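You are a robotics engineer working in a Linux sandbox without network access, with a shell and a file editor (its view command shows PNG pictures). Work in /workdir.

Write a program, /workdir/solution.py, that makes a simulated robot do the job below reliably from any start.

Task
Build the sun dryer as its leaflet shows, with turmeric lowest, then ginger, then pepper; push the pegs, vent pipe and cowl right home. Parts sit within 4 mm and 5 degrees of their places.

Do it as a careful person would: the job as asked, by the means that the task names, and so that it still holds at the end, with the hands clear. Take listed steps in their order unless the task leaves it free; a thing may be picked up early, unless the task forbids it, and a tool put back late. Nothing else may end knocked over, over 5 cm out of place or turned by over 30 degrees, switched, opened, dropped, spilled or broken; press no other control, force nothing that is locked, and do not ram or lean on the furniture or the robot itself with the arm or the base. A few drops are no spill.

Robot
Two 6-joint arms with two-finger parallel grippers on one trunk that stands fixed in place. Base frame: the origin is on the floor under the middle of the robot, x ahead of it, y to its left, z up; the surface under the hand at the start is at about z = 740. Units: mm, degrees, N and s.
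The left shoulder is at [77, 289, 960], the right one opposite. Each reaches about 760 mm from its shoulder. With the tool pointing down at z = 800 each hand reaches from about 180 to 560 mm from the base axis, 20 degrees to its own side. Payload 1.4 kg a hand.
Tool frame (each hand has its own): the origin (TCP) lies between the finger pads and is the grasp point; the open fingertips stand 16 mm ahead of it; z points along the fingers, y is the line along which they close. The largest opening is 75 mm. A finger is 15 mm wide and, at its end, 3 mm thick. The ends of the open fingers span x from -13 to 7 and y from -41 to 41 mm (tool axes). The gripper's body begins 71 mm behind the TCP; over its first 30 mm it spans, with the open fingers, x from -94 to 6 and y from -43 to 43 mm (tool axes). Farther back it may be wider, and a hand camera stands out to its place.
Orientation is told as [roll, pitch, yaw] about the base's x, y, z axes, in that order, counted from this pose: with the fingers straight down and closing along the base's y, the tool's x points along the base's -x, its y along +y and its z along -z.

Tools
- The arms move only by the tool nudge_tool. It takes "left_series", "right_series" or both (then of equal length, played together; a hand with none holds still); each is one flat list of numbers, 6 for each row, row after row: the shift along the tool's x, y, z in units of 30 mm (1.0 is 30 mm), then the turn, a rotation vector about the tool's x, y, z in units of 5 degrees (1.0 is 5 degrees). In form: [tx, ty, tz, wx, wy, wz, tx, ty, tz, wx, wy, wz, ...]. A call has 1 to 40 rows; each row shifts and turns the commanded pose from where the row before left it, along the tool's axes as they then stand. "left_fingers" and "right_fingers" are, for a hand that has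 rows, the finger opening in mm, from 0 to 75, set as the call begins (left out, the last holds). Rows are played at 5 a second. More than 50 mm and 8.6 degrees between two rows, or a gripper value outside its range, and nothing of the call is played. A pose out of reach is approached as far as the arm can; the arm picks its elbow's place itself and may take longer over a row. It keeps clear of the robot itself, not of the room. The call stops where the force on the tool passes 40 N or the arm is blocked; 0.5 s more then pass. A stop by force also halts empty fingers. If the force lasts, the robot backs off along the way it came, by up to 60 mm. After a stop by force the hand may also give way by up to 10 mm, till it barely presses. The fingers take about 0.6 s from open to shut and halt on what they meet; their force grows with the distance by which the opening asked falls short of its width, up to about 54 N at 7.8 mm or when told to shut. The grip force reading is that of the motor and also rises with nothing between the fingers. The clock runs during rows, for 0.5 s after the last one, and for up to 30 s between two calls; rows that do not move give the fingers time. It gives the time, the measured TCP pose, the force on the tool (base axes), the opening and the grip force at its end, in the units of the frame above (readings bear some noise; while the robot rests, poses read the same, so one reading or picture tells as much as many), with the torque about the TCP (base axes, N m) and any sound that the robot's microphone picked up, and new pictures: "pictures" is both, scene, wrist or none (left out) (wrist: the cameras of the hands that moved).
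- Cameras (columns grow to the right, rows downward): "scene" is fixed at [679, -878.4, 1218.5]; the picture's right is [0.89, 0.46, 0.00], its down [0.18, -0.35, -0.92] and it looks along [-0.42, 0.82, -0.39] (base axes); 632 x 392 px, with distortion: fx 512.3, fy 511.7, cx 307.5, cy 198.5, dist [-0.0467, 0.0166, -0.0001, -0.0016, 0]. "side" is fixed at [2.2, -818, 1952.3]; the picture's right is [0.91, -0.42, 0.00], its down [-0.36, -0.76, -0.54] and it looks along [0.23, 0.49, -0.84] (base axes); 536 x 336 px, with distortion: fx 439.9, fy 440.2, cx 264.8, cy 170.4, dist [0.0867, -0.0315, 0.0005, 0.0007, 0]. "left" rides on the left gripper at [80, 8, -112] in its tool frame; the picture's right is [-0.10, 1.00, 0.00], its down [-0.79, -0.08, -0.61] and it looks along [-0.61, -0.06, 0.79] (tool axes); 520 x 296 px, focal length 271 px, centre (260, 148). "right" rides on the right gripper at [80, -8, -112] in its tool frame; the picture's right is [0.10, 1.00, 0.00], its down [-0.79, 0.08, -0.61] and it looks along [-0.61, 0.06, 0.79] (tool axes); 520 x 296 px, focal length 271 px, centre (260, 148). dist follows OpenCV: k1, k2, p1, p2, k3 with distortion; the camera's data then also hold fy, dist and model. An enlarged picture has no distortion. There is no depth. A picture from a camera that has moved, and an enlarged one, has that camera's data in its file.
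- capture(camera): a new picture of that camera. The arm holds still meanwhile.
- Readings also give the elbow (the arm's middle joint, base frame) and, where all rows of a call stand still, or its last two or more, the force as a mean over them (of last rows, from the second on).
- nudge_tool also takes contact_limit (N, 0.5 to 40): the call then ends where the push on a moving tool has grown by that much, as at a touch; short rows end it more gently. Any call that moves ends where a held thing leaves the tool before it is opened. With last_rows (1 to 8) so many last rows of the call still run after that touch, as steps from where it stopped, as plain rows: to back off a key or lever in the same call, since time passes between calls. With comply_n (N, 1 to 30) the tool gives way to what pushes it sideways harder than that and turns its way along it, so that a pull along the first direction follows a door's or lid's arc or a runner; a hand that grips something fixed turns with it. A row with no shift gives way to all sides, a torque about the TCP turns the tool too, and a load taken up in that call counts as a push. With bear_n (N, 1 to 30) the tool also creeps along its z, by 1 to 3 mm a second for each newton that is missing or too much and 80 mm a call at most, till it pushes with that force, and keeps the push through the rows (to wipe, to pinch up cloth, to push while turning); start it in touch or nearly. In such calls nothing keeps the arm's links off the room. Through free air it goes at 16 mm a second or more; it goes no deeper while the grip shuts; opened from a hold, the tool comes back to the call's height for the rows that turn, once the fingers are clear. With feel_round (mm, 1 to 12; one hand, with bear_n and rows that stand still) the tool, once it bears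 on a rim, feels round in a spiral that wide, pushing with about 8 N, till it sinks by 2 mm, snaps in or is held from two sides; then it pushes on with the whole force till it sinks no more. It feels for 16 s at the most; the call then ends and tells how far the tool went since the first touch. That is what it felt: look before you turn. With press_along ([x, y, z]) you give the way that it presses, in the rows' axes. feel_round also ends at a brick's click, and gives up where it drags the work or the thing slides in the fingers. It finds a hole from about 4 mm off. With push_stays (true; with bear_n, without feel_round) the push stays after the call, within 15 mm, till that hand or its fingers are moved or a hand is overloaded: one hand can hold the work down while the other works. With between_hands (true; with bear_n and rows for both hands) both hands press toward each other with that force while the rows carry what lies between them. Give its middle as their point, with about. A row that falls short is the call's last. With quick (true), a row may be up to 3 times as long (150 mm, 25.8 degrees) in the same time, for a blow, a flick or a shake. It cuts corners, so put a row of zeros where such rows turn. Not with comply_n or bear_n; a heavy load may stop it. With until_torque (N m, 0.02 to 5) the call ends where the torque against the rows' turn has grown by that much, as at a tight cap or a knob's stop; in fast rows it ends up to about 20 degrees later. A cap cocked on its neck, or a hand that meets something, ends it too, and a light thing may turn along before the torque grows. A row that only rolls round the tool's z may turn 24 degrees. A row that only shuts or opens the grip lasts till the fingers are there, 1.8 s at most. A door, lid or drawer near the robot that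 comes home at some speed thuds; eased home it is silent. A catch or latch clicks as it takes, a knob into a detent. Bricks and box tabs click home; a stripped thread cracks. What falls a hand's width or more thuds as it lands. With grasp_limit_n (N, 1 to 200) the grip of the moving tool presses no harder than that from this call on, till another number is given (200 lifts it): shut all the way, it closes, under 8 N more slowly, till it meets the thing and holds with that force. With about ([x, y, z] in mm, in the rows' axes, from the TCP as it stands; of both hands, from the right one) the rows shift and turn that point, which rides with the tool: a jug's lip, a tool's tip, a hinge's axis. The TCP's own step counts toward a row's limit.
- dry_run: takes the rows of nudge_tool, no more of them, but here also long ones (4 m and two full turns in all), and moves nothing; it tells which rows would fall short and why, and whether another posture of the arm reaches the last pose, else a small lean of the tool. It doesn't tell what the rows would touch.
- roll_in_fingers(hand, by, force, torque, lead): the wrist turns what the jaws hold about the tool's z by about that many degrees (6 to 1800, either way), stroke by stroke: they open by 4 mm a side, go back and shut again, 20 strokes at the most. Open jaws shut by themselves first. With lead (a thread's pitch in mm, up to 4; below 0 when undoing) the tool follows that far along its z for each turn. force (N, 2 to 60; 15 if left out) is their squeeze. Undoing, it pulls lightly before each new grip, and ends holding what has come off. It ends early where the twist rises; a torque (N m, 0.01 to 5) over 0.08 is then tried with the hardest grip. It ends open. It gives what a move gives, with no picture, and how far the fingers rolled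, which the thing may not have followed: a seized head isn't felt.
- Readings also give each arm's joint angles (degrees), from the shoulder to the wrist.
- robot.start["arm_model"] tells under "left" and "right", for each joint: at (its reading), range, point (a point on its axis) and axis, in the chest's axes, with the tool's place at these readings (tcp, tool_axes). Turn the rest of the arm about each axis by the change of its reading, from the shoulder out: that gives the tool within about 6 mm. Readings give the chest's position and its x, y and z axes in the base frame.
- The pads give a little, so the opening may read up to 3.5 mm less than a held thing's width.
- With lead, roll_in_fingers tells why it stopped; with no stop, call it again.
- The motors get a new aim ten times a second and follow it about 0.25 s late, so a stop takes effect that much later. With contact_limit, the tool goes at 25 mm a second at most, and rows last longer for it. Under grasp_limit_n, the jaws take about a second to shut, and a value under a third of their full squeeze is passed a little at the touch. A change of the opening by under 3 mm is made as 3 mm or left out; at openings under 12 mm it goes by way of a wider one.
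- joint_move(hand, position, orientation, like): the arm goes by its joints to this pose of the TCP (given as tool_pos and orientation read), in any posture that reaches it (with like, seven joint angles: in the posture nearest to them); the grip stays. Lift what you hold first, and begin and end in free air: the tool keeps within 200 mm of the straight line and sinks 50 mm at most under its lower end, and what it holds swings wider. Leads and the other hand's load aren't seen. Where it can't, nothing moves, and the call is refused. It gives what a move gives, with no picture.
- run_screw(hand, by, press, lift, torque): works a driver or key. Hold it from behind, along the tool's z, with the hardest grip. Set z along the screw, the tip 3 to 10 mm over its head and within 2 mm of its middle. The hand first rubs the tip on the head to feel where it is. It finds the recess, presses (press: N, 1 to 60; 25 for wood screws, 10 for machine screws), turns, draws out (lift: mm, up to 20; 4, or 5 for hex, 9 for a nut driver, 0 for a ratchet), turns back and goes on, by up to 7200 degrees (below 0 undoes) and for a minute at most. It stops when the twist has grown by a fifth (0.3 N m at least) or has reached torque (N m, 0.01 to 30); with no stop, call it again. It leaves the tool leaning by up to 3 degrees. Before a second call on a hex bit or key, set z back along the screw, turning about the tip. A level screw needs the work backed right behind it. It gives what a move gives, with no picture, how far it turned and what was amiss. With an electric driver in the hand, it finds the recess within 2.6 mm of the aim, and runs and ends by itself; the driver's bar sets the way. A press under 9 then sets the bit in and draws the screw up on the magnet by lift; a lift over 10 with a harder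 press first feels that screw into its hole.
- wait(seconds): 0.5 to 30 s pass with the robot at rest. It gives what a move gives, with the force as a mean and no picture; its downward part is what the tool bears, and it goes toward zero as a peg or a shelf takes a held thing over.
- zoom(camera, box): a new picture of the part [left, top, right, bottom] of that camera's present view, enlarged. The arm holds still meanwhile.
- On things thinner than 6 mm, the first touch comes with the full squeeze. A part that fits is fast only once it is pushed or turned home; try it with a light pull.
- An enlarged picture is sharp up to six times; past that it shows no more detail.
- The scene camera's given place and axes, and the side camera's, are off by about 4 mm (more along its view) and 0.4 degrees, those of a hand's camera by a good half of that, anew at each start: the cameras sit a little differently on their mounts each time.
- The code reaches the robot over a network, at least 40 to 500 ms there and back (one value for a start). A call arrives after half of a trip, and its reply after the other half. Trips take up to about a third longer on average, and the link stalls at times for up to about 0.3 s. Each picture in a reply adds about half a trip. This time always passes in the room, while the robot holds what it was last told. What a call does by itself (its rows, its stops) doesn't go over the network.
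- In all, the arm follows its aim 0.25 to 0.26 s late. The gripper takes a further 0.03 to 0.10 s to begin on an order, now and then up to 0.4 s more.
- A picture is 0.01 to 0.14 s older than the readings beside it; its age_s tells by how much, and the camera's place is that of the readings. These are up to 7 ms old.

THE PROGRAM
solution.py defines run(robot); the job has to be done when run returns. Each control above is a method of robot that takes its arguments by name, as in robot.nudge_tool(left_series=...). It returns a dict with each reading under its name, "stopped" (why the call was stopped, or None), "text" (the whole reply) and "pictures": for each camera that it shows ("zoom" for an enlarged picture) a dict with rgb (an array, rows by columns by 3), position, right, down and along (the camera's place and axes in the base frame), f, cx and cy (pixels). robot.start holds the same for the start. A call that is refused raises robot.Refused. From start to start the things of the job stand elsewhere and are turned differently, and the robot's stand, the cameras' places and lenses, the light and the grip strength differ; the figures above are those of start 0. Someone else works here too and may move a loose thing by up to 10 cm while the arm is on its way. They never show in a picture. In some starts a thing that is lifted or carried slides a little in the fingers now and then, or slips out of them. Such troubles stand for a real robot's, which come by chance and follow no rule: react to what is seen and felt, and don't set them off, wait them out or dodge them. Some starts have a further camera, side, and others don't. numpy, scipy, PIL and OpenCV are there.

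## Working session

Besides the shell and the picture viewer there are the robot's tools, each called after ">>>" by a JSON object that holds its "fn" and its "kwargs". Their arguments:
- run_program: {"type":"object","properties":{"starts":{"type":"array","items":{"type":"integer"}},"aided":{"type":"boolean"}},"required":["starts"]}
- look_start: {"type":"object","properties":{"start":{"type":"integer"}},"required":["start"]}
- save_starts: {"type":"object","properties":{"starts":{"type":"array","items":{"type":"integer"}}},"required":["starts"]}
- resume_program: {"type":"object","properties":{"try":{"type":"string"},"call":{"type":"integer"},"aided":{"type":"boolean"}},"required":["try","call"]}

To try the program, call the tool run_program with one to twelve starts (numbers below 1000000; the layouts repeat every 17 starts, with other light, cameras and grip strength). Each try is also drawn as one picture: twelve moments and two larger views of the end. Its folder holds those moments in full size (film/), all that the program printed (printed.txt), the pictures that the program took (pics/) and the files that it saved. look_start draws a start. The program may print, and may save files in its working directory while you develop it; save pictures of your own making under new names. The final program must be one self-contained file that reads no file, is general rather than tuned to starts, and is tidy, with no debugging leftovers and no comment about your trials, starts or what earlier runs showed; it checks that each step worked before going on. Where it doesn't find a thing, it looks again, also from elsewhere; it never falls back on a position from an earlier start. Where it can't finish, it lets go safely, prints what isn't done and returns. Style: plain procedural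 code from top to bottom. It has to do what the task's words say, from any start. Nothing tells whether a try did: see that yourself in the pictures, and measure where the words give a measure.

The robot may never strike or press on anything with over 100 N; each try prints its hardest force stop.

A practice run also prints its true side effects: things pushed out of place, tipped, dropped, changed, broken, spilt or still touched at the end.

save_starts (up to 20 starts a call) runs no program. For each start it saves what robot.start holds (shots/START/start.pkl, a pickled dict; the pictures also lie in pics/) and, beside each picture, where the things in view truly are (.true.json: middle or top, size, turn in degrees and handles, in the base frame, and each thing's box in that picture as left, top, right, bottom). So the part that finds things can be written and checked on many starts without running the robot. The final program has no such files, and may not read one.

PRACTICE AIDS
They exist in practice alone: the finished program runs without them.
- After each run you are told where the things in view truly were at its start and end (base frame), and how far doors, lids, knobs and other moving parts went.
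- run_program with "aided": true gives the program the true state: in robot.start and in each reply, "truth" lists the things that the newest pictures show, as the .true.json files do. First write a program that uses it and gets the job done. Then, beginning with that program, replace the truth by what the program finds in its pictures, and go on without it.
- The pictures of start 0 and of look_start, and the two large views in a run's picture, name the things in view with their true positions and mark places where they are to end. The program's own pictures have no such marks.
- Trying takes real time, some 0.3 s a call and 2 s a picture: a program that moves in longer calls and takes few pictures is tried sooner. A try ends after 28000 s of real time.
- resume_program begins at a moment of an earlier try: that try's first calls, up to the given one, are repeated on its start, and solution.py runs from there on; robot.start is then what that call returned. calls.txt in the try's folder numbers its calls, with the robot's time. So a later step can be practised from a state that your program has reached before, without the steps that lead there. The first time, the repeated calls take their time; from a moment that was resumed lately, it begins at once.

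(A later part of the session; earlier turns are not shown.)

```bash
cd /workdir; cat src/70_motion.py src/80_skills.py
```

```text
# ---------------------------------------------------------------- moving

ROW_UNITS = np.r_[30.0, 30, 30, np.radians([5, 5, 5])]
STICTION = np.array([0.04, 0.15, 0.1, 0.24, 0.28, 0.26])  # degrees by which a moving joint trails its aim
STIFFNESS = np.array([310.0, 350, 300, 12, 12, 12])  # N m per radian
HARDEST_PUSH = 32


class Setback(Exception):
    """A step did not work; its text says how."""


def control(name, **arguments):
    reply = getattr(W['robot'], name)(**arguments)
    take_readings(reply)
    W['snaps'] += str(reply.get('heard', '')).count('snap')
    return reply


def nudge(hand, steps, gap=None, **options):
    """Plays steps (poses, each in the tool's axes after the one before) and keeps track of the arm's aim."""
    rows = to_twist(np.asarray(steps)) / ROW_UNITS
    if gap is not None:
        options[hand + '_fingers'] = float(gap)
    reply = control('nudge_tool', **{hand + '_series': rows.ravel().tolist()}, **options)
    aims = [W['aim'][hand]]
    for step in from_twist(rows * ROW_UNITS):
        aims += list(between(aims[-1], aims[-1] @ step, 8))
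    W['aim'][hand] = aims[apart(np.array(aims), W['state'][hand]['read'])[0].argmin() if reply['stopped'] else -1]
    if 'measured' in str(reply['stopped']):
        W['aim'][hand] = W['state'][hand]['read']
    return not reply['stopped']


def follow(hand, q, gap=None, **options):
    """Goes through true joint angles, one a row. Tells whether the arm got through without a stop."""
    errors, state, last = W['x'][W['arms'][hand]], W['state'][hand], true_joints(hand)
    play, trail, aims = state['play'], W['trail'][hand], [state['q']]
    for row in q:
        moving = np.abs(row - last) > 0.04
        trail = np.where(moving, np.sign(row - last) * STICTION, trail)
        play = -np.sign(trail[0]) if moving[0] else play
        last = np.where(moving, row, last)
        aims.append(row - error_terms(hand, row - errors[:6], play) @ errors + trail - W['trail'][hand])
    poses = link_frames(hand, np.array(aims), nominal_mount(hand))[5]
    steps = inv(poses[:-1]) @ poses[1:]
    through = all(nudge(hand, steps[first:first + 40], gap, **options) for first in range(0, len(steps), 40))
    moved = W['state'][hand]['q'] - state['q']
    short = np.clip(W['trail'][hand] + aims[-1] - W['state'][hand]['q'], -STICTION, STICTION)
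    W['trail'][hand] = np.where(np.abs(moved) > 0.5, trail, short)
    return through


def eased(count):
    return (1 - np.cos(np.linspace(0, np.pi, count + 1)[1:, None])) / 2


def travel(hand, path, gap=None):
    for goal in path[1:]:
        start = true_joints(hand)
        tool = tool_at(hand, np.linspace(start, goal, 21))
        mm, degrees = apart(tool[:-1], tool[1:])
        count = int(20 * max(mm.max() / 22, degrees.max() / 4.6)) + 3
        if not follow(hand, start + (goal - start) * eased(count), gap):
            raise Setback('the arm was stopped on its way')
    W['aim'][hand] = W['state'][hand]['read']


def glide(hand, T, pace=8.0, gap=None, **options):
    """Takes the tool straight to a pose, by pace mm a row. Tells whether it got through without a stop."""
    slack = from_twist(W['x'][W['nodes'][hand]['at']])
    mm, degrees = apart(pose(hand), T)
    q = joints_for(hand, between(pose(hand), T, int(max(mm / pace, 2 * degrees / pace)) + 1) @ inv(slack))
    if joint_room(hand, q).min() < -3:
        raise Setback('a pose is out of reach')
    return follow(hand, q, gap, **options)


def miss(hand, T, points, free=(0, 0, 0)):
    """How far points that ride with the tool are from where the pose T puts them, save along a free direction."""
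    errors = apply(T @ inv(pose(hand)), points) - points
    return np.linalg.norm(errors - 0.7 * np.outer(errors @ free, free), axis=1).max()


def settle(hand, T, tolerance, free=(0, 0, 1), tries=5):
    """Goes to a pose in free air and corrects what the soft joints leave."""
    for _ in range(tries):
        name = W['held'][hand]
        points = outline(name) if name else apply(pose(hand), [(0, 0, 10), (0, 0, -30), (20, 0, 0)])
        log('  miss', miss(hand, T, points, free))  # DEV
        if miss(hand, T, points, free) < tolerance:
            break
        if not glide(hand, T, 6):
            raise Setback('the arm was stopped on its way')
    W['aim'][hand] = W['state'][hand]['read']


def set_fingers(hand, gap, **options):
    nudge(hand, [np.eye(4)] * 3, gap, **options)


def relax(hand):
    """Takes the arm's aim back to where the tool is, so that it no longer presses."""
    log('  lead', tw(inv(W['state'][hand]['read']) @ W['aim'][hand]))  # DEV
    mm, degrees = apart(W['aim'][hand], W['state'][hand]['read'])
    if mm > 3:
        poses = np.concatenate([[W['aim'][hand]], between(W['aim'][hand], W['state'][hand]['read'], int(mm / 10 + degrees / 4) + 2)])
        nudge(hand, inv(poses[:-1]) @ poses[1:])


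def press_down(hand, point):
    """Pushes straight down at a point, harder by steps, until something snaps. Tells whether it did.

    Each joint's aim leads by its share of the torque, so that the soft wrist pushes without tilting the tool."""
    points, axes = joint_axes(hand, link_frames(hand, true_joints(hand), pose('mount ' + hand)))
    lead = np.degrees((axes * np.cross((point - points) / 1000, (0, 0, -1))).sum(1) / STIFFNESS)
    start, snaps, force = W['state'][hand]['q'], W['snaps'], 0

    def ramp(forces):
        poses = link_frames(hand, start + np.outer(forces, lead), nominal_mount(hand))[5]
        return nudge(hand, inv(poses[:-1]) @ poses[1:])

    while force < HARDEST_PUSH and W['snaps'] == snaps:
        force += 4
        if not ramp(force - np.array([4, 2, 0, 0, 0])):
            return W['snaps'] > snaps
    ramp(np.linspace(force, 0, force // 3 + 2))
    return W['snaps'] > snaps
# ---------------------------------------------------------------- handling

# What takes a part, where that isn't both sides, and how high above their own origins such parts take it.
ANCHORS = {'side': (), 'pipe': ('roof',), 'cowl': ('pipe',)}
MOUTH_HEIGHTS = {'side': 125, 'roof': 28, 'pipe': 54}


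def path_to(hand, goal, gap):
    name, upright = W['held'][hand], None
    balls = gripper_balls(max(gap, W['state'][hand]['gap']))
    if name:
        T = relative(name, hand)[0]
        balls = np.vstack([balls, load_balls(name, T)])
        upright = T[:3, 2] if KIND[name] == 'tray' else None
    return find_path(hand, true_joints(hand), goal, balls, obstacles(hand, [name]), upright)


def go(hand, goal, gap=None):
    """Takes an arm to true joint angles by a clear way. The fingers go to gap as it sets off if they have room, else at the end."""
    path = path_to(hand, goal, gap or 0)
    if path is None:
        raise Setback('no clear way was found')
    sweep = np.vstack([gripper_balls(width) for width in np.linspace(W['state'][hand]['gap'], gap or 0, 5)])
    roomy = clearance(hand, true_joints(hand)[None], sweep, obstacles(hand), -20)[0] > 6
    travel(hand, path, gap if roomy else None)
    if gap is not None and not roomy:
        set_fingers(hand, gap)


def go_near(hand, poses, gap=None):
    """Goes to the first of some tool poses that is within reach and has room, or else to the roomiest."""
    name, q = W['held'][hand], joints_for(hand, poses)
    balls = gripper_balls(gap or W['state'][hand]['gap'])
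    if name:
        balls = np.vstack([balls, load_balls(name, relative(name, hand)[0])])
    go(hand, q[np.minimum(clearance(hand, q, balls, obstacles(hand, [name])), 10).argmax()], gap)


def park(hand):
    if np.abs(true_joints(hand) - PARK).max() > 10:
        go(hand, PARK)


def pass_through(hand, offsets, **options):
    """Moves the tool, without turning it, through offsets from where it is."""
    start = pose(hand)
    return all(glide(hand, shift(*offset) @ start, **options) for offset in offsets)


def misfit(name, T):
    """How far a thing is from a pose, in mm and degrees, going by the nearest of its like poses."""
    offsets = inv(T @ ALIKE[KIND[name]]) @ pose(name)
    middle, turns = model_of(name)['middle'], to_twist(offsets)[:, 3:] * (1, 1, model_of(name)['turns'] > 0)
    nearest = apart(np.eye(4), offsets)[1].argmin()
    return np.linalg.norm(apply(offsets[nearest], middle) - middle), np.degrees(np.linalg.norm(turns[nearest]))


def site_pose(name, site):
    """Where a thing has to go at a site; in the dryer, that goes by where the parts that take it really are."""
    if site['frame'] != 'base':
        return (pose(site['frame']) if site['frame'] else np.eye(4)) @ site['seat']
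    anchors, base = ANCHORS.get(KIND[name], SIDES), pose('base')
    if name in PEGS:
        anchors = [min(SIDES, key=lambda side: apart(W['seated'][side], site['seat'])[0])]
    if not anchors:
        return base @ site['seat']
    real = np.array([apply(relative(other, 'base')[0], (0, 0, MOUTH_HEIGHTS[KIND[other]]))[0] for other in anchors])
    ideal = np.array([apply(W['seated'][other], (0, 0, MOUTH_HEIGHTS[KIND[other]]))[0] for other in anchors])
    skew = np.degrees((real[0, 1] - real[-1, 1]) / (ideal[0, 0] - ideal[-1, 0])) if len(anchors) == 2 else 0.0
    return base @ shift(*(real - ideal).mean(0)) @ turn('z', skew) @ site['seat']


def in_tool_spread(name, T, mm, degrees):
    """Covariance, in a held thing's axes, from standard deviations in the tool's; T is its pose in the tool."""
    A = adjoint(inv(T))
    return without_spin(name, A @ spread(mm, degrees) @ A.T)


def check_place(name, pictures):
    """Makes sure that a thing still stands where it was seen."""
    before = pose(name)
    spreads = [level_spread(name, before, 0.3, 0.3), level_spread(name, before, 10, 7)]
    matches = study_together(pictures, name, spreads)
    log('  place', name, np.round(matches, 2), misfit(name, before))  # DEV
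    if max(matches, default=1) > GOOD_MATCH and misfit(name, before)[0] < 8:
        return
    if max(matches, default=1) < GOOD_MATCH and W['nodes'][name]['parent'] is None:
        for T in lookalikes(name, before)[::-1]:
            put(name, None, T, level_spread(name, T, 4, 4))
            if max(study_together(pictures, name, spreads[:1]), default=0) > GOOD_MATCH:
                break
    raise Setback(f'the {name} was not where it had been seen')


def check_grip(hand, pictures):
    """Measures how the held thing sits in the fingers; it can slide and turn between their pads."""
    name = W['held'][hand]
    T = relative(name, hand)[0]
    spreads = [in_tool_spread(name, T, (1.2, 0.15, 1.2), (0.5, 2, 0.5)), in_tool_spread(name, T, (8, 0.3, 8), (1.5, 12, 1.5))]
    matches = study_together(pictures, name, spreads)
    log('  grip', name, np.round(matches, 2), 'slid', tw(relative(name, hand)[0] @ inv(W['nodes'][name]['pose'])))  # DEV
    if W['state'][hand]['gap'] < 1.5:
        raise Setback(f'the {name} slipped out of the fingers')
    return max(matches, default=0) > GOOD_MATCH


def look_at(cameras, points, names):
    """Enlarged pictures of some points, with the named things fitted to them."""
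    pictures = [picture for picture in (snapshot(camera, points) for camera in cameras) if picture]
    for picture in pictures:
        study(picture, names)
    return pictures


def dryer(leave_out=None):
    return ['base'] + [name for name in W['seated'] if name != leave_out]


def take(name, plan):
    """Looks at a thing from close by, grips it, lifts it and checks the grip."""
    hand, grasp, opening = plan['hand'], plan['poses'], plan['openings']
    park(OTHER[hand])
    backed = [shift(z=up) @ pose(name) @ grasp @ shift(z=-back) for back, up in ((65, 0), (45, 25), (25, 45), (0, 60), (0, 42))]
    go_near(hand, np.array(backed), opening)
    study(snapshot(hand), [other for other in W['things'] if other != name])
    check_place(name, look_at([hand], outline(name), []))
    log_truth(name)  # DEV
    go(hand, joints_for(hand, shift(z=18) @ pose(name) @ grasp))
    settle(hand, shift(z=18) @ pose(name) @ grasp, 1.2)
    check_place(name, look_at([hand], outline(name), []))
    settle(hand, shift(z=18) @ pose(name) @ grasp, 1.2)
    if not glide(hand, pose(name) @ grasp, 5, contact_limit=14) and not glide(hand, pose(name) @ grasp, 4, contact_limit=10):
        raise Setback('the fingers met something')
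    settle(hand, pose(name) @ grasp, 1.2, (0, 0, 0), 3)
    log('  before grip', tw(inv(pose(hand)) @ pose(name) @ grasp))  # DEV
    set_fingers(hand, 0)
    if abs(W['state'][hand]['gap'] - plan['widths'] + 1.2) > 3.2:
        set_fingers(hand, opening)
        raise Setback(f'the fingers missed the {name}')
    in_hand = from_twist(to_twist(relative(name, hand)[0] @ grasp) * (1, 0, 1, 0, 1, 0)) @ inv(grasp)
    put(name, hand, in_hand, in_tool_spread(name, in_hand, (0.8, 0.3, 0.8), 0.8))
    W['held'][hand] = name
    W['seated'].pop(name, None)
    W['pushed'].discard(name)
    pass_through(hand, plan['source']['loaded'][::-1], pace=6)
    check_grip(hand, look_at([hand, 'scene'], outline(name), []))
    mm, degrees = apart(inv(in_hand), inv(relative(name, hand)[0]))
    if mm > 7 or degrees > 12:
        raise Setback(f'the {name} slid in the fingers')


def like_pose(hand, name, site):
    """The like pose in which the held thing goes to a site most easily with the grip as it is, or None."""
    grasp = dict(poses=inv(relative(name, hand)[0])[None], widths=np.array([W['grip']['widths']]),
                 openings=np.array([W['grip']['openings']]))
    costs = rate_grasps(hand, name, dict(site, pose=site_pose(name, site)), grasp, obstacles(hand, [name], False), -1.5)[:, 0]
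    return ALIKE[KIND[name]][costs.argmin()] if np.isfinite(costs.min()) else None


def look_at_work(hand, name, site, helper=False):
    """Measures a held part together with what is to take it; the other hand's camera can add a view."""
    points = np.vstack([outline(name), apply(site_pose(name, site) @ inv(pose(name)), outline(name))])
    fixed = {'base': dryer(), 'holder': ['holder'], None: []}[site['frame']]
    view = find_view(OTHER[hand], points, [name], (200, 380)) if helper else None
    path = path_to(OTHER[hand], view, 12) if view is not None else None
    if path:
        travel(OTHER[hand], path, 12)
    pictures = look_at(['scene', hand] + [OTHER[hand]] * bool(path), points, [])
    if fixed:
        matches = study_together(pictures, fixed[0], [level_spread(fixed[0], pose(fixed[0]), mm, mm / 2) for mm in (0.2, 6)])
        for other in fixed[1:]:
            loosen(other, without_spin(other, spread(0.15, 0.15)))
        matches += [match for picture in pictures for match in study(picture, fixed[1:]).values()]
        if max(matches, default=1) < FAIR_MATCH:
            raise Setback(f'the {fixed[0]} was not where it had been seen')
    seen = check_grip(hand, pictures)
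    log('  doubt', doubt(name, 'base'), 'helper', bool(path))  # DEV
    park(OTHER[hand])
    return seen


def slide_in(hand, goal, way):
    """Follows a way in by feel. Gives the number of its points that were reached before the part was held up."""
    for k in range(1, len(way)):
        direction = (way[k] - way[k - 1]) / np.linalg.norm(way[k] - way[k - 1])
        for _ in range(2):
            glide(hand, goal(way[k]), 4, contact_limit=16)
            lag = (goal(way[k]) - pose(hand))[:3, 3] @ direction
            log('  at', way[k], 'lag', lag, tw(inv(goal(way[k])) @ pose(hand)))  # DEV
            if lag < 2.6:
                break
        else:
            return k
    return len(way)


def let_go(hand, name, site):
    """Takes the push off a thing that stands, opens the fingers, backs away and sees where it has come to rest."""
    relax(hand)
    T = pose(name)
    set_fingers(hand, W['grip']['openings'])
    W['held'][hand] = None
    if site['frame']:
        put(name, site['frame'], inv(pose(site['frame'])) @ T, without_spin(name, spread(0.8, 0.8)))
    else:
        T = shift(*T[:2, 3], site['seat'][2, 3]) @ inv(shift(*site['seat'][:3, 3])) @ site['seat'] @ site['like']
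        put(name, None, T, level_spread(name, T, 2.5, 2.5))
    if 'home' in site:
        W['seated'][name] = site['home']
    pass_through(hand, site['empty'])
    pictures = look_at([hand, 'scene'], outline(name), dryer(name))
    wide = without_spin(name, spread(5, 5)) if site['frame'] else level_spread(name, T, 10, 10)
    matches = study_together(pictures, name, [wide * 0, wide])
    log('  result', name, np.round(matches, 2), misfit(name, site_pose(name, site)))  # DEV
    log_truth(name)  # DEV
    if max(matches, default=1) < FAIR_MATCH:
        raise Setback(f'the {name} did not stay where it was put')


def put_in(hand, name, site):
    """Carries the held thing to a site and puts it in; where it is held up, it is drawn back and measured anew."""
    def goal(offset):
        return shift(*offset) @ site_pose(name, site) @ site['like'] @ inv(relative(name, hand)[0])

    def choose_like():
        site['like'] = like_pose(hand, name, site)
        if site['like'] is None:
            raise Setback(f'with this grip, the place for the {name} is out of reach')

    look, mouth, *inside = site['loaded']
    steps = int(np.linalg.norm(inside[0] - mouth) / 4.5) + 2 if inside else 1
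    way = np.vstack([np.linspace(mouth, (inside + [mouth])[0], steps)] + inside[1:] + [(0, 0, 0.5 * (name in PEGS))])
    choose_like()
    go_near(hand, np.array([goal(look + (0, 0, rise)) for rise in (25, 12, 0)]))
    look_at_work(hand, name, site)
    for attempt in range(4):
        choose_like()
        go(hand, joints_for(hand, goal(look)))
        settle(hand, goal(look), 1.2)
        seen = look_at_work(hand, name, site, attempt > 0)
        if site['frame'] and not attempt and (not seen or doubt(name, site['frame']) > 0.8):
            look_at_work(hand, name, site, True)
        log_truth(name)  # DEV
        checkpoint('hover ' + name)  # DEV
        inward = (way[1] - way[0]) / np.linalg.norm(way[1] - way[0])
        aside = np.cross(inward, RNG.normal(0, 0.5 * max(attempt - 1, 0), 3))
        settle(hand, goal(look), 1.5)
        settle(hand, goal(mouth + aside), 0.7, inward)
        snaps, reached = W['snaps'], slide_in(hand, goal, way + aside)
        if reached == len(way):
            if name not in PEGS:
                glide(hand, goal((0, 0, -1.5)), 2, contact_limit=12)
            look_at_work(hand, name, site)
            mm, degrees = misfit(name, site_pose(name, site))
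            log('  held misfit', mm, degrees)  # DEV
            if mm < (3.2 if site['frame'] else 6) and degrees < 6:
                if name in ('pipe', 'cowl') and 'home' in site:
                    push_home(hand, name, snaps)
                return let_go(hand, name, site)
        relax(hand)
        for offset in list(way[:reached][::-1]) + [look]:
            if np.linalg.norm((goal(offset) - pose(hand))[:3, 3]) > 8:
                glide(hand, goal(offset), 6)
    raise Setback(f'the {name} would not go in')


def push_home(hand, name, snaps):
    """Presses the held pipe or cowl down until it snaps in; snaps is the count from before it was set on."""
    for _ in range(2):
        if W['snaps'] == snaps:
            relax(hand)
            press_down(hand, pose(name)[:3, 3])
    if W['snaps'] > snaps:
        W['pushed'].add(name)


def pinch_home(name):
    """Squeezes a peg that has been started home between two fingers, so that the push doesn't shift the dryer."""
    site, (poses, costs), choices = seat_site(name, W['seated'][name]), pinch_poses(20000), []
    short = -(inv(site_pose(name, site)) @ pose(name))[0, 3]
    behind, opening = shift(-max(short - 13, 0)), min(48 + 2 * max(short, 0), 75)
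    for hand in HANDS:
        boxes, rooms, gaps = obstacles(hand, [name], False), [], []
        for offset, gap in ((shift(z=30) @ behind, opening), (behind, opening), (np.eye(4), 46)):
            q = joints_for(hand, site_pose(name, site) @ offset @ poses)
            rooms.append(joint_room(hand, q))
            gaps.append(clearance(hand, q, gripper_balls(gap), boxes))
        room, gap = np.min(rooms, 0), np.min(gaps, 0)
        choices += [dict(hand=hand, poses=poses[k], costs=costs[k] + 15 / room[k] + 2 / gap[k])
                    for k in np.flatnonzero((room > 1.5) & (gap > 0.5))]
    plan = cheapest(choices)
    hand = plan['hand']
    log('  pinch', hand, short, plan['costs'], len(choices), tw(plan['poses']))  # DEV

    def goal(offset):
        return site_pose(name, site) @ offset @ plan['poses']

    park(OTHER[hand])
    go(hand, joints_for(hand, goal(shift(z=30) @ behind)), opening)
    settle(hand, goal(shift(z=18) @ behind), 1.5)
    look_at([hand, 'scene'], np.vstack([outline(name), apply(site_pose(name, site), box(-30, 40, -35, 35, -20, 20))]), dryer())
    settle(hand, goal(shift(z=18) @ behind), 1.0)
    if not glide(hand, goal(behind), 4, contact_limit=14) and not glide(hand, goal(behind), 3, contact_limit=10):
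        raise Setback('the fingers met something')
    settle(hand, goal(np.eye(4)), 0.8, (0, 0, 0), 4)
    checkpoint('pinch ' + name)  # DEV
    snaps = W['snaps']
    set_fingers(hand, 0)
    set_fingers(hand, 0)
    if W['snaps'] > snaps:
        W['pushed'].add(name)
    set_fingers(hand, 52)
    pass_through(hand, RISE)
    loosen(name, np.diag([short ** 2 / 9, 0.1, 0.1, 1e-3, 1e-3, 1e-3]))
    W['x'][W['nodes'][name]['at']][0] += short * (name in W['pushed'])
    pictures = look_at([hand, 'scene'], outline(name), dryer(name))
    matches = study_together(pictures, name, [np.zeros((6, 6)), np.diag([short ** 2, 0, 0, 0, 0, 0])])
    log('  pinched', name in W['pushed'], np.round(matches, 2), misfit(name, site_pose(name, site)))  # DEV
    W['pushed'].add(name)  # DEV
    log_truth(name)  # DEV
```

```bash
cd /workdir; cat src/90_job.py; cat dev/hooks.py; cat dev/tools.py; cat dev/t_geo.py; cat dev/t_pipe.py
```

```text
# ---------------------------------------------------------------- the job

SURVEY = np.array([[-10, -5, 85, 78, 105, -100], [15, -5, 90, 75, 115, -90], [40, -10, 95, 70, 120, -100],
                   [60, 20, 75, 60, 110, -100], [45, 35, 55, 70, 110, -100], [25, 5, 85, 75, 90, 0],
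                   [35, 10, 80, 70, 75, 90]], float)  # joint angles that hold a hand's camera high over the bench
OVER_BENCH, OVER_BACK = (0, 900, -900, 900, 0, TABLE + 175, 0), (580, 900, -900, 900, 0, TABLE + 275, 0)
BY_SIZE = ('base', 'holder', 'roof') + SIDES + PANELS + TRAYS + ('leaflet', 'pipe', 'cowl') + PEGS
MOST_SETBACKS, MOST_TRIES = 14, 14


def survey_pictures(scatter):
    """Pictures of the whole bench from high above; scatter (degrees) gives other viewpoints."""
    for hand in HANDS:
        park(hand)
    pictures = [snapshot('scene')]
    for hand in HANDS:
        poses = SURVEY + RNG.uniform(-scatter, scatter, SURVEY.shape) * (1.5, 0.7, 0.7, 0.7, 1, 2)
        for q in poses[clearance(hand, poses, gripper_balls(12), obstacles(hand)) > 25]:
            path = path_to(hand, q, 12)
            if path:
                travel(hand, path, 12)
                pictures.append(snapshot(hand))
        park(hand)
    return pictures


def find_rack(pictures):
    """Finds the holder with the four boards that stand in it at the start."""
    if find('rack', pictures, REST_POSES['rack']):
        W['nodes']['holder'] = W['nodes'].pop('rack')
        W['things'][-1:] = ['holder', *IN_HOLDER]
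        for name, T in IN_HOLDER.items():
            put(name, 'holder', T, spread((0.5, 0.5, 0.2), 0.3) + level_spread(name, T, 1.0, 0.3))


def drop_moved(pictures):
    """Forgets those things that the pictures no longer show where they were."""
    now = dict(state=dict(W['state']))
    for name in [name for name in BY_SIZE if name in W['things']]:
        loosen(name, level_spread(name, pose(name), *((0.7, 0.5) if name in W['seated'] else (2, 1.5))))
        shown = by_sight(pictures, name)[:4]
        match = study_stored(shown, name)
        log('   still', name, len(shown), match)  # DEV
        if len(shown) > 1 and match < (POOR_MATCH if name in W['done'] else FAIR_MATCH):
            W['things'].remove(name)
            W['seated'].pop(name, None)
            W['done'] = [other for other in W['done'] if other != name]
    revisit(now)


def survey(needed):
    """Looks over the bench, checks what is known and finds what isn't. It looks again from elsewhere for what is needed."""
    pictures = []
    for scatter in (0, 12, 20):
        new = survey_pictures(scatter)
        drop_moved(new)
        pictures, missing = new + pictures[:16], [name for name in BY_SIZE if name not in W['things']]
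        for name in missing:
            if name == 'holder' and name not in W['nodes']:
                find_rack(pictures)
            elif name not in W['things'] and (name not in IN_HOLDER or 'holder' in W['nodes']):
                find(name, pictures, REST_POSES[KIND[name]])
        name_trays(pictures, [name for name in TRAYS if name in missing and name in W['things']])
        if all(name in W['things'] for name in needed):
            note_bench(pictures)
            W['unseen'] += [OVER_BACK] * ('leaflet' not in W['things'])
            note_survey(pictures)  # DEV
            return
    raise Setback('not found: ' + ', '.join(name for name in needed if name not in W['things']))


def set_aside(hand, name):
    """Puts a held part back where it came from or, failing that, on a free place."""
    sites = [W['grip']['source']] + sorted(stopover_sites(name, 2000), key=lambda site: site['cost'])[:200]
    usable = (site for site in sites if like_pose(hand, name, site) is not None)
    for site in itertools.islice(usable, 3):
        try:
            return put_in(hand, name, site)
        except Setback as problem:
            log('  SETBACK aside', problem)  # DEV
            if not W['held'][hand] or W['state'][hand]['gap'] < 1.5:
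                return None
    for _ in range(12):
        lower = shift(z=-min(25, outline(name)[:, 2].min() - TABLE + 3)) @ pose(hand)
        if not joint_room(hand, joints_for(hand, lower)) > 0 or not glide(hand, lower, 4, contact_limit=8):
            break
    relax(hand)
    return set_fingers(hand, W['grip']['openings'])


def free_hands():
    """Leaves both hands empty and clear of the work, whatever state a step was left in."""
    for hand in HANDS:
        name = W['held'][hand]
        if name and W['state'][hand]['gap'] > 1.5:
            set_aside(hand, name)
        if W['held'][hand]:
            W['held'][hand] = None
            W['things'].remove(name)
        if pose(hand)[2, 3] < TABLE + 260:
            relax(hand)
            balls, boxes = gripper_balls(W['state'][hand]['gap']), obstacles(hand)
            poses = np.array([shift(z=up) @ pose(hand) @ shift(z=-back) for up, back in ((40, 0), (25, 20), (0, 40), (20, 0))])
            gaps = np.minimum(clearance(hand, joints_for(hand, poses), balls, boxes), 12)
            if gaps.max() > -20:
                glide(hand, poses[gaps.argmax()], 6, contact_limit=20)


def attempt(name, step, *arguments):
    """Tries a step for a part. After a setback it first frees the hands and looks over the bench again."""
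    try:
        if W['upset'] or name not in W['things']:
            free_hands()
            survey(['base', name])
            W['upset'] = False
        else:
            step(name, *arguments)
    except Setback as problem:
        log('SETBACK', name, problem)  # DEV
        W['setbacks'] += 1
        W['upset'] = True
        if W['setbacks'] > MOST_SETBACKS:
            raise


def move(name, plan):
    log('PLAN', name, plan['hand'], plan['costs'], plan['target']['frame'], tw(plan['poses']))  # DEV
    checkpoint(name)  # DEV
    W['grip'] = plan
    take(name, plan)
    put_in(plan['hand'], name, plan['target'])


def make_handy(name, later):
    """Moves a part that could not go straight to its seat at its step to a place from which it can."""
    if all(plan['costs'] > 40 for plan in direct_plans(name, site_of(name), later['endings'], later['boxes'])):
        plans = relays(name, site_of(name), boxes_for(name), later['endings'], later['boxes'])
        if plans:
            move(name, cheapest(plans))
    W['handy'].add(name)


def is_home(name, front):
    if name not in W['seated'] or (name in PUSH_FITS and name not in W['pushed']):
        return False
    mm, degrees = np.array([misfit(name, pose('base') @ front @ seat) for seat in SEATS.get(name, SEATS.get(KIND[name]))]).min(0)
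    log('  home?', name, mm, degrees)  # DEV
    return mm < 3.3 and degrees < 4.2


def advance(name, front):
    """Does the next thing that brings a part toward its home."""
    if is_home(name, front):
        W['done'].append(name)
    elif name in PEGS and name in W['seated'] and misfit(name, pose('base') @ W['seated'][name])[0] < 24:
        pinch_home(name)
    else:
        move(name, choose_plan(name, front))


def build():
    W['unseen'] = [OVER_BENCH, OVER_BACK]
    survey(('base',) + STEPS)
    rehearsals = [(turn('z', degrees), rehearse(turn('z', degrees))) for degrees in (0, 180)]
    front, steps = min(rehearsals, key=lambda rehearsal: sum(step['cost'] for step in rehearsal[1].values()))
    log('front', heading(front), {name: round(step['cost']) for name, step in steps.items()})  # DEV
    W['front'] = front  # DEV
    for name in PUSH_FITS:  # the growing dryer can bar the way to small parts that lie close to it
        for _ in range(6):
            if name not in W['handy']:
                attempt(name, make_handy, steps[name])
    assemble(front)


def assemble(front):
    tries = dict.fromkeys(STEPS, 0)
    while len(W['done']) < len(STEPS):
        name = next(name for name in STEPS if name not in W['done'])
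        tries[name] += 1
        if tries[name] > MOST_TRIES:
            raise Setback(f'the {name} did not come to sit in its place')
        attempt(name, advance, front)


def run(robot):
    W['robot'] = robot
    W['robot'] = dev_start(robot)  # DEV
    start_filter(robot.start)
    for stint in (build, free_hands, lambda: park('left'), lambda: park('right')):
        try:
            stint()
        except (Setback, robot.Refused) as problem:
            print('Stopped:', problem)
    left_over = [name for name in STEPS if name not in W['done']]
    print('Not done: ' + ', '.join(left_over) if left_over else 'The dryer is built.')
    dev_end()  # DEV
# ---- dev hooks
import os as _os,pickle as _pk,time as _tm,json as _js,glob as _gl
np.set_printoptions(precision=2,suppress=True,linewidth=170)
DEV=dict(log=None,calls=0,truth=[],t=0,pics=0,t0=_tm.time())
_NAME={'slate dryer base':'base','dryer side':'side','black back panel':'back','turmeric tray':'turmeric','ginger tray':'ginger','pepper tray':'pepper','framed front pane':'pane','glazed dryer roof':'roof','roof peg':'peg','black vent pipe':'pipe','vent cowl':'cowl','panel holder':'holder','sun dryer leaflet':'leaflet'}
def log(*a):
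    s=' '.join(f'{x:.2f}' if isinstance(x,float) else str(x) for x in a)
    if DEV['log']: DEV['log'].write(s+'\n');DEV['log'].flush()
    elif DEV.get('echo'): print(s)
def tw(T): return np.round(to_twist(T)*[1,1,1,57.3,57.3,57.3],2)
def note_fit(picture,name,fit):
    d=apart(relative(name,picture['eye'])[0],fit['pose'])
    log(f"      fit {picture['camera']} f{picture['f']:.0f} {name} m{fit['match']:.2f} n{fit['worth']:.0f} w{fit['width']:.1f} d{d[0]:.1f}mm {d[1]:.1f}deg")
class Proxy:
    def __init__(s,r): s.r=r;s.start=r.start;s.Refused=r.Refused;DEV['truth']=r.start.get('truth',[])
    def __getattr__(s,k):
        f=getattr(s.r,k)
        def g(**a):
            r=f(**a);DEV['calls']+=1;DEV['t']=r.get('time_s',DEV['t']);DEV['reply']=r
            if r.get('truth'): DEV['truth']=r['truth']
            h=[h for h in HANDS if h+'_series' in a]
            o=f"  [{DEV['calls']}] {DEV['t']:.0f}s {k}"
            if h:
                h=h[0];rows=np.reshape(a[h+'_series'],(-1,6))
                o+=f" {h} n{len(rows)} {np.linalg.norm(rows[:,:3],axis=1).sum()*30:.1f}mm pos{r[h+'_tool_pos']} F{r.get(h+'_mean force',r[h+'_ft_force'])} gap{r[h+'_finger_gap']} g{r[h+'_finger_force']}"
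            o+=' '+' '.join(f'{x}={y}' for x,y in a.items() if not x.endswith('_series'))
            if r.get('stopped'): o+=' STOPPED '+str(r['stopped'])
            extra=[l for l in r['text'].splitlines() if not l.startswith(('time_s','left_','right_','chest','left joints','right joints'))]
            if extra and k not in('zoom','capture'): o+=' || '+' '.join(extra)[:400]
            log(o);return r
        return g
def dev_start(robot):
    DEV['log']=open('log.txt','w');DEV['s']=int(_os.getcwd().split('start')[-1].split('_')[0]);return Proxy(robot)
def checkpoint(tag):
    d={k:v for k,v in W.items() if k not in('robot','layers','pictures')}
    _pk.dump((d,DEV['calls']),open(f"ck_{DEV['calls']:04d}_{tag.replace(' ','')}.pkl",'wb'));log('== checkpoint',tag,'call',DEV['calls'],f"cpu {_tm.process_time():.0f} wall {_tm.time()-DEV['t0']:.0f}")
def restore(path):
    d,DEV['calls']=_pk.load(open(path,'rb'));W.update(d)
def _tpose(t):
    n=_NAME[t['name']];c=t['centre'];T=shift(c[0],c[1],t['foot_top_z'][0])@turn('z',t['yaw'])
    if n=='side': return T@shift(-5)
    if n=='leaflet': return T@turn('z',90)@shift(-96.5)@REST_POSES[n][0]
    return T@REST_POSES[KIND.get(n,n)][0]
def dev_layout(s):
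    th={}
    for f in sorted(_gl.glob(f'/workdir/shots/{s%17}/pics/*.true.json')):
        for t in _js.load(open(f))['things']:
            if t['name'] in _NAME: th[(t['name'],tuple(t['centre']))]=t
    out={}
    for t in sorted(th.values(),key=lambda t:-t['centre'][1]):
        n=_NAME[t['name']]
        if n in('side','peg'): n+=' 2' if n+' 1' in out else ' 1'
        out[n]=_tpose(t)
    if 'holder' not in out: out['holder']=out['side 1']@inv(IN_HOLDER['side 1'])
    return out
def log_truth(name):
    """true middle of a thing against the estimate, in the dryer's axes"""
    c=apply(pose(name),model_of(name)['middle'])[0]
    L=[t for t in DEV['truth'] if _NAME.get(t['name'])==name.split()[0]]
    if not L: return
    t=min(L,key=lambda t:np.linalg.norm(t['centre']-c));B=pose('base')
    log('    truth',name,'in base',apply(inv(B),t['centre'])[0],'est',apply(inv(B),c)[0],'yaw',t['yaw'],'est',round(heading(pose(name)),1),'tilt',t.get('tilt'),t['foot_top_z'],t['size'])
def note_picture(picture,names):
    if not DEV['log'] or not picture or picture.get('noted'): return
    picture['noted']=1;_os.makedirs('snap',exist_ok=True)
    d={k:v for k,v in W.items() if k not in('robot','layers','pictures')}
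    picture.setdefault('call',DEV['calls']);k=picture['call']
    while _os.path.exists(f'snap/{k}.pkl'): k=str(k)+'b'
    _pk.dump((d,picture,list(names)),open(f'snap/{k}.pkl','wb'));log('    snap',k)
def note_survey(pictures):
    if DEV['log'] and not _os.path.exists('survey.pkl'):
        _pk.dump(({k:v for k,v in W.items() if k not in('robot','layers')},[{k:v for k,v in p.items() if k!='shades'} for p in pictures],DEV['truth']),open('survey_done.pkl','wb'))
def dev_end():
    checkpoint('end');print('setbacks',W['setbacks'],'cpu',round(_tm.process_time()))
import os
os.environ['OPENBLAS_NUM_THREADS']='1'
import sys,pickle,json,glob,time
sys.path.insert(0,'/workdir/dev')
import prog
from prog import *
from PIL import Image
np.set_printoptions(precision=2,suppress=True,linewidth=170)
NAME={'slate dryer base':'base','dryer side':'side','black back panel':'back','turmeric tray':'turmeric','ginger tray':'ginger','pepper tray':'pepper','framed front pane':'pane','glazed dryer roof':'roof','roof peg':'peg','black vent pipe':'pipe','vent cowl':'cowl','panel holder':'holder','sun dryer leaflet':'leaflet'}
def tpose(t):
    n=NAME[t['name']];c=t['centre'];T=shift(c[0],c[1],t['foot_top_z'][0])@turn('z',t['yaw'])
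    if n=='side': return T@shift(-5)
    if n=='leaflet': return T@turn('z',90)@shift(-96.5)@REST_POSES[n][0]
    return T@REST_POSES[KIND.get(n,n)][0]
def layout(s):
    th={}
    for f in sorted(glob.glob(f'/workdir/shots/{s%17}/pics/*.true.json')):
        for t in json.load(open(f))['things']:
            if t['name'] in NAME: th[(t['name'],tuple(t['centre']))]=t
    out={}
    for t in sorted(th.values(),key=lambda t:-t['centre'][1]):
        n=NAME[t['name']]
        if n in('side','peg'): n+=' 2' if n+' 1' in out else ' 1'
        out[n]=tpose(t)
    if 'holder' not in out: out['holder']=out['side 1']@inv(IN_HOLDER['side 1'])
    return out
def start_of(s): return pickle.load(open(f'/workdir/shots/{s}/start.pkl','rb'))
def set_truth(s,mm=.4,deg=.3):
    for n,T in layout(s).items():
        put(n,None,T,level_spread(n,T,mm,deg));W['things'].append(n)
def overlay(pic,names=None,scale=2,gamma=1):
    img=cv2.resize(pic['rgb'],None,fx=scale,fy=scale,interpolation=cv2.INTER_CUBIC)
    if gamma!=1: img=(255*(img/255.)**gamma).astype(np.uint8)
    for n in names or W['things']:
        S=edge_samples(pic,model_of(n),relative(n,pic['eye'])[0],stage(pic['camera'],[n]))
        for u,nn in zip(S['uv'],S['normal']):
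            t=np.array([nn[1],-nn[0]])*.7
            a,b=[tuple(int(round(v)) for v in (((u+w*t)+.5)*scale-.5)*16) for w in(-1,1)]
            cv2.line(img,a,b,(0,255,0),1,cv2.LINE_AA,4)
    return img
def sheet(ims,cols,path='/tmp/m.png',labels=None):
    H=max(i.shape[0] for i in ims);Wd=max(i.shape[1] for i in ims);rows=-(-len(ims)//cols)
    m=np.zeros((rows*H,cols*Wd,3),np.uint8)
    for k,i in enumerate(ims):
        m[k//cols*H:k//cols*H+i.shape[0],k%cols*Wd:k%cols*Wd+i.shape[1]]=i
        if labels: cv2.putText(m,str(labels[k]),(k%cols*Wd+4,k//cols*H+14),0,.5,(255,255,0))
    Image.fromarray(m).save(path)
def load_survey(s):
    f=sorted(glob.glob(f'/workdir/runs/*_start{s}/survey.pkl'))[-1]
    d,pics,truth=pickle.load(open(f,'rb'));W.clear();W.update(d);return pics,truth
from tools import *
from scipy.optimize import minimize
def load(run,k):
    d,pic,names=pickle.load(open(f'/workdir/runs/{run}/snap/{k}.pkl','rb'));return d,pic
def prep(items,name,flip=None,mm=3,deg=4):
    out=[]
    for run,k in items:
        d,pic=load(run,k);W.clear();W.update(d)
        T=relative(name,pic['eye'])[0]
        if flip is not None: T=T@flip
        sc=stage(pic['camera'],[name]);cov=without_spin(name,spread(mm,deg))
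        f=fit_model(pic,model_of(name),T,cov,sc);out.append(dict(pic=pic,T=f['pose'],sc=sc,cov=cov,k=k));print(k,f['match'])
    return out
def score(L,model,keep=False):
    ms=[]
    for e in L:
        T=e['T']
        for w in ((2.5,2,1.6,1.4),(1.4,1.2,1.2)):
            S=edge_samples(e['pic'],model,T,e['sc']);f=refine(e['pic'],S,T,e['T'],e['cov'],w);T=f['pose']
        ms.append(f['match'])
        if keep: e['T']=T
    return np.array(ms)
def draw(L,model,gam=.6,cols=2):
    ims=[]
    for e in L:
        pic=e['pic'];s=620/pic['rgb'].shape[1]
        img=cv2.resize((255*(pic['rgb']/255.)**gam).astype(np.uint8),None,fx=s,fy=s,interpolation=cv2.INTER_CUBIC)
        S=edge_samples(pic,model,e['T'],e['sc'])
        for u in S['uv']: cv2.circle(img,tuple(int(round(v)) for v in((u+.5)*s-.5)*16),8,(0,255,0),-1,cv2.LINE_AA,4)
        ims.append(img)
    sheet(ims,cols,labels=[e['k'] for e in L])
def tune(L,factory,p,step=.4,rounds=4,fixed=()):
    p=dict(p);best=score(L,factory(**p),True).mean()
    for r in range(rounds):
        for k in p:
            if k in fixed: continue
            for sg in(1,-1):
                n=0
                while n<8:
                    q=dict(p);q[k]=round(p[k]+sg*step,2);v=score(L,factory(**q)).mean()
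                    if v<=best+1e-4: break
                    p,best=q,v;n+=1
        best=score(L,factory(**p),True).mean();step/=1.6;print(round(best,3),p)
    return p
from t_geo import *
L=prep([('024_start31',k) for k in(66,102,138)],'pipe',shift(z=54)@turn('y',180))
def F(R=14.6,r=11.7,h=14.6,r0=10.4,c=4,b0=8.6,b1=11.4,R1=14,c1=1,H=54):
    return make_model([('black',lathe((R,h),(R,H-c1),(R1,H))),('black',lathe((r0,0),(r,c),(r,h))),('hole',lathe((b0,-.05),(b0,1))),('hole',lathe((b1,H-1),(b1,H+.05)))])
p=tune(L,F,dict(R=14.6,r=11.7,h=14.6,r0=10.4,c=4,b0=8.6,b1=11.4,R1=14,c1=1,H=54),fixed=('H',))
print(score(L,F(**p),True));draw(L,F(**p))
```

```bash
cd /workdir; ls runs/033_start21 runs/033_start21/film pics | head -80; cat dev/xlib.py
```

```text
pics:

runs/033_start21:
calls.txt
ck_0033_peg1.pkl
ck_0055_hoverpeg1.pkl
ck_0068_peg2.pkl
ck_0090_hoverpeg2.pkl
ck_0102_pipe.pkl
ck_0124_hoverpipe.pkl
ck_0137_side1.pkl
ck_0159_hoverside1.pkl
ck_0176_side2.pkl
ck_0199_hoverside2.pkl
ck_0217_back.pkl
ck_0243_hoverback.pkl
ck_0261_turmeric.pkl
ck_0281_hoverturmeric.pkl
ck_0296_turmeric.pkl
ck_0314_hoverturmeric.pkl
ck_0363_turmeric.pkl
ck_0387_hoverturmeric.pkl
ck_0434_turmeric.pkl
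ck_0461_hoverturmeric.pkl
ck_0483_ginger.pkl
ck_0505_hoverginger.pkl
ck_0528_pepper.pkl
ck_0550_hoverpepper.pkl
ck_0574_pane.pkl
ck_0597_hoverpane.pkl
ck_0616_roof.pkl
ck_0635_hoverroof.pkl
ck_0652_peg1.pkl
ck_0674_hoverpeg1.pkl
ck_0693_pinchpeg1.pkl
ck_0700_peg2.pkl
ck_0723_hoverpeg2.pkl
ck_0748_pinchpeg2.pkl
ck_0755_pipe.pkl
ck_0777_hoverpipe.pkl
ck_0795_cowl.pkl
ck_0835_cowl.pkl
ck_0859_hovercowl.pkl
ck_0884_end.pkl
film
film.png
log.txt
pics
printed.txt
snap
solution.py
survey_done.pkl

runs/033_start21/film:
00_0s.png
01_35s.png
02_83s.png
03_150s.png
04_240s.png
05_334s.png
06_494s.png
07_671s.png
08_833s.png
09_982s.png
10_1196s.png
11_1341s.png
from PIL import Image as _I
def shot(cam,pts,tag):
    p=snapshot(cam,pts)
    if p: _I.fromarray(p['rgb']).save(tag+'.png')
def tr(*names):
    r=W['robot'].capture(camera='scene')
    return ' '.join(str((t['name'][-4:],t['centre'],t['tilt'])) for t in r['truth'] if any(n in t['name'] for n in names))
def ramp(hand,point,d,forces,*names,each=None):
    q0=W['state'][hand]['q'];T0=pose(hand);p,a=joint_axes(hand,link_frames(hand,true_joints(hand),pose('mount '+hand)))
    lead=np.degrees((a*np.cross((point-p)/1000,d)).sum(1)/STIFFNESS);last=0
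    for f in forces:
        n=2+int(abs(f-last)/4)
        P=link_frames(hand,q0+np.r_[np.linspace(last,f,n+1),f,f][:,None]*lead,nominal_mount(hand))[5];last=f
        ok=nudge(hand,inv(P[:-1])@P[1:]);r=DEV['reply']
        print('f',f,'F',r[hand+'_ft_force'],'moved',tw(shift(*-point)@pose(hand)@inv(T0)@shift(*point)),'snaps',W['snaps'],tr(*names) if names else '')
        if each: each(f)
        if not ok: break
def poke_plan(name,hands=HANDS):
    S=pose(name);S=site_pose(name,seat_site(name,W['seated'][name]));best=[]
    n=4000;tilt,yaw,roll=RNG.uniform((30,-25,0),(90,25,360),(n,3)).T
    P=shift(-19.2,0,1)@turn('z',yaw)@turn('y',-tilt)@turn('z',roll)@DOWN@shift(-1,0,-16)
    tips=apply(P,box(-5,7,-3,3,16,16));lead=tips[np.arange(n),tips[...,0].argmax(1)]
    P=shift(-19.2-lead[:,0],-lead[:,1]*.7,-lead[:,2]*.7)@P
    for hand in hands:
        boxes=obstacles(hand,[name],False)
        q=[joints_for(hand,S@shift(x)@P) for x in(-12,0,6)]
        room=np.min([joint_room(hand,x) for x in q],0);gap=np.min([clearance(hand,x,gripper_balls(0),boxes) for x in q[:2]],0)
        c=np.where((room>3)&(gap>1),np.degrees(np.arccos(P[:,0,2]))/10+20/np.maximum(room,1),1e9);k=c.argmin()
        best.append((c[k],hand,P[k],room[k],gap[k],tilt[k],yaw[k],roll[k]))
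    b=min(best,key=lambda b:b[0]);print('poke',b[:2],np.round(b[3:]));return b[1],b[2],S
```

View /workdir/runs/033_start21/film.png

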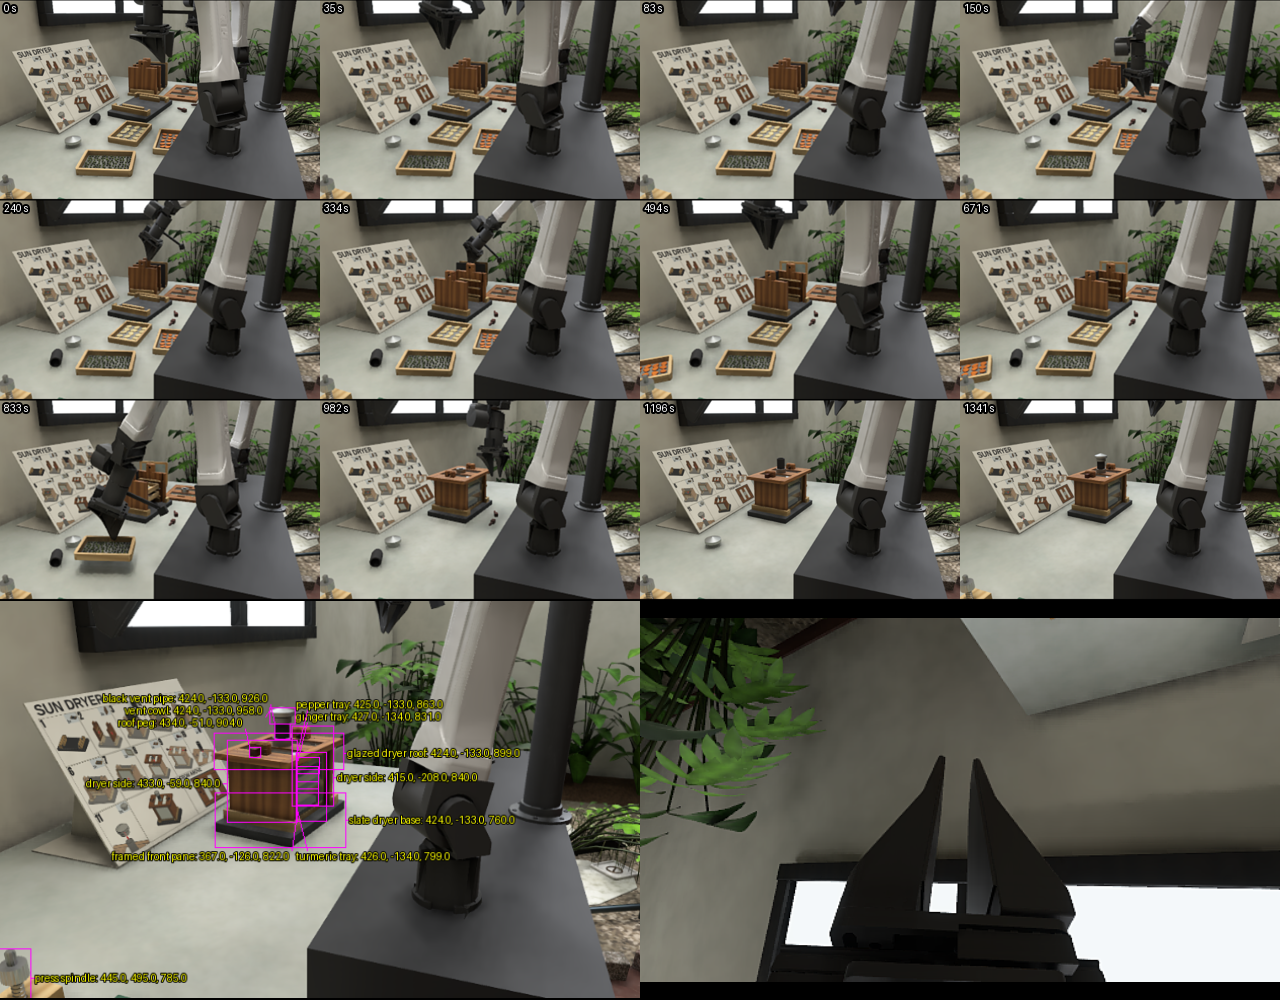

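```bash
cd /workdir; ls runs | head -40 | tr '\n' ' '; echo; find runs -name '*.png' | grep -v -E 'film|pics' | head -40; ls runs/00[1-4]*/pics | head -60
```

```text
002_start1 003_start0 004_start1 005_start0 006_start15 006_start6 006_start8 007_start15 007_start6 008_start0 009_start0 009_start10 009_start3 011_start14 011_start5 012_start14 013_start14 014_start15 014_start2 014_start5 015_start2 016_start5 017_start5 018_start5 019_start5 020_start5 021_start5 022_start5 023_start17 023_start18 023_start19 023_start20 023_start21 023_start22 023_start23 023_start24 023_start25 024_start27 024_start31 025_start18 
runs/032_start22/a12.png
runs/032_start22/a20.png
runs/032_start22/a16.png
runs/032_start22/a0.png
runs/032_start22/a4.png
runs/032_start22/a8.png
runs/027_start22/a15.png
runs/027_start22/a28.png
runs/027_start22/a20.png
runs/027_start22/a6.png
runs/027_start22/a10.png
runs/027_start22/z.png
runs/027_start22/a200.png
runs/029_start22/b4.png
runs/029_start22/z.png
runs/029_start22/b8.png
runs/029_start22/b10.png
runs/029_start22/b14.png
runs/029_start22/b6.png
runs/029_start22/b12.png
runs/031_start22/a2.png
runs/031_start22/a6.png
runs/031_start22/a10.png
runs/031_start22/a0.png
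runs/031_start22/a4.png
runs/031_start22/a8.png
runs/026_start22/a1.png
runs/026_start22/a2.png
runs/026_start22/a0.png
runs/026_start22/b2.png
runs/026_start22/b0.png
runs/026_start22/b1.png
runs/028_start22/b15.png
runs/028_start22/b11.png
runs/028_start22/b7.png
runs/028_start22/b13.png
runs/028_start22/z.png
runs/028_start22/b9.png
runs/028_start22/b0.png
runs/028_start22/b3.png
runs/002_start1/pics:
000_left.json
000_left.png
000_right.json
000_right.png
000_scene.json
000_scene.png
000_side.json
000_side.png

runs/003_start0/pics:
000_left.json
000_left.png
000_right.json
000_right.png
000_scene.json
000_scene.png
000_side.json
000_side.png
001_zoom.json
001_zoom.png
002_zoom.json
002_zoom.png
003_zoom.json
003_zoom.png
004_zoom.json
004_zoom.png
005_zoom.json
005_zoom.png
006_zoom.json
006_zoom.png
008_left.json
008_left.png
009_zoom.json
009_zoom.png
011_left.json
011_left.png
013_zoom.json
013_zoom.png
014_zoom.json
014_zoom.png

runs/004_start1/pics:
000_left.json
000_left.png
000_right.json
000_right.png
000_scene.json
000_scene.png
000_side.json
000_side.png
001_zoom.json
001_zoom.png
002_zoom.json
002_zoom.png
003_zoom.json
003_zoom.png
004_zoom.json
004_zoom.png
005_zoom.json
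```

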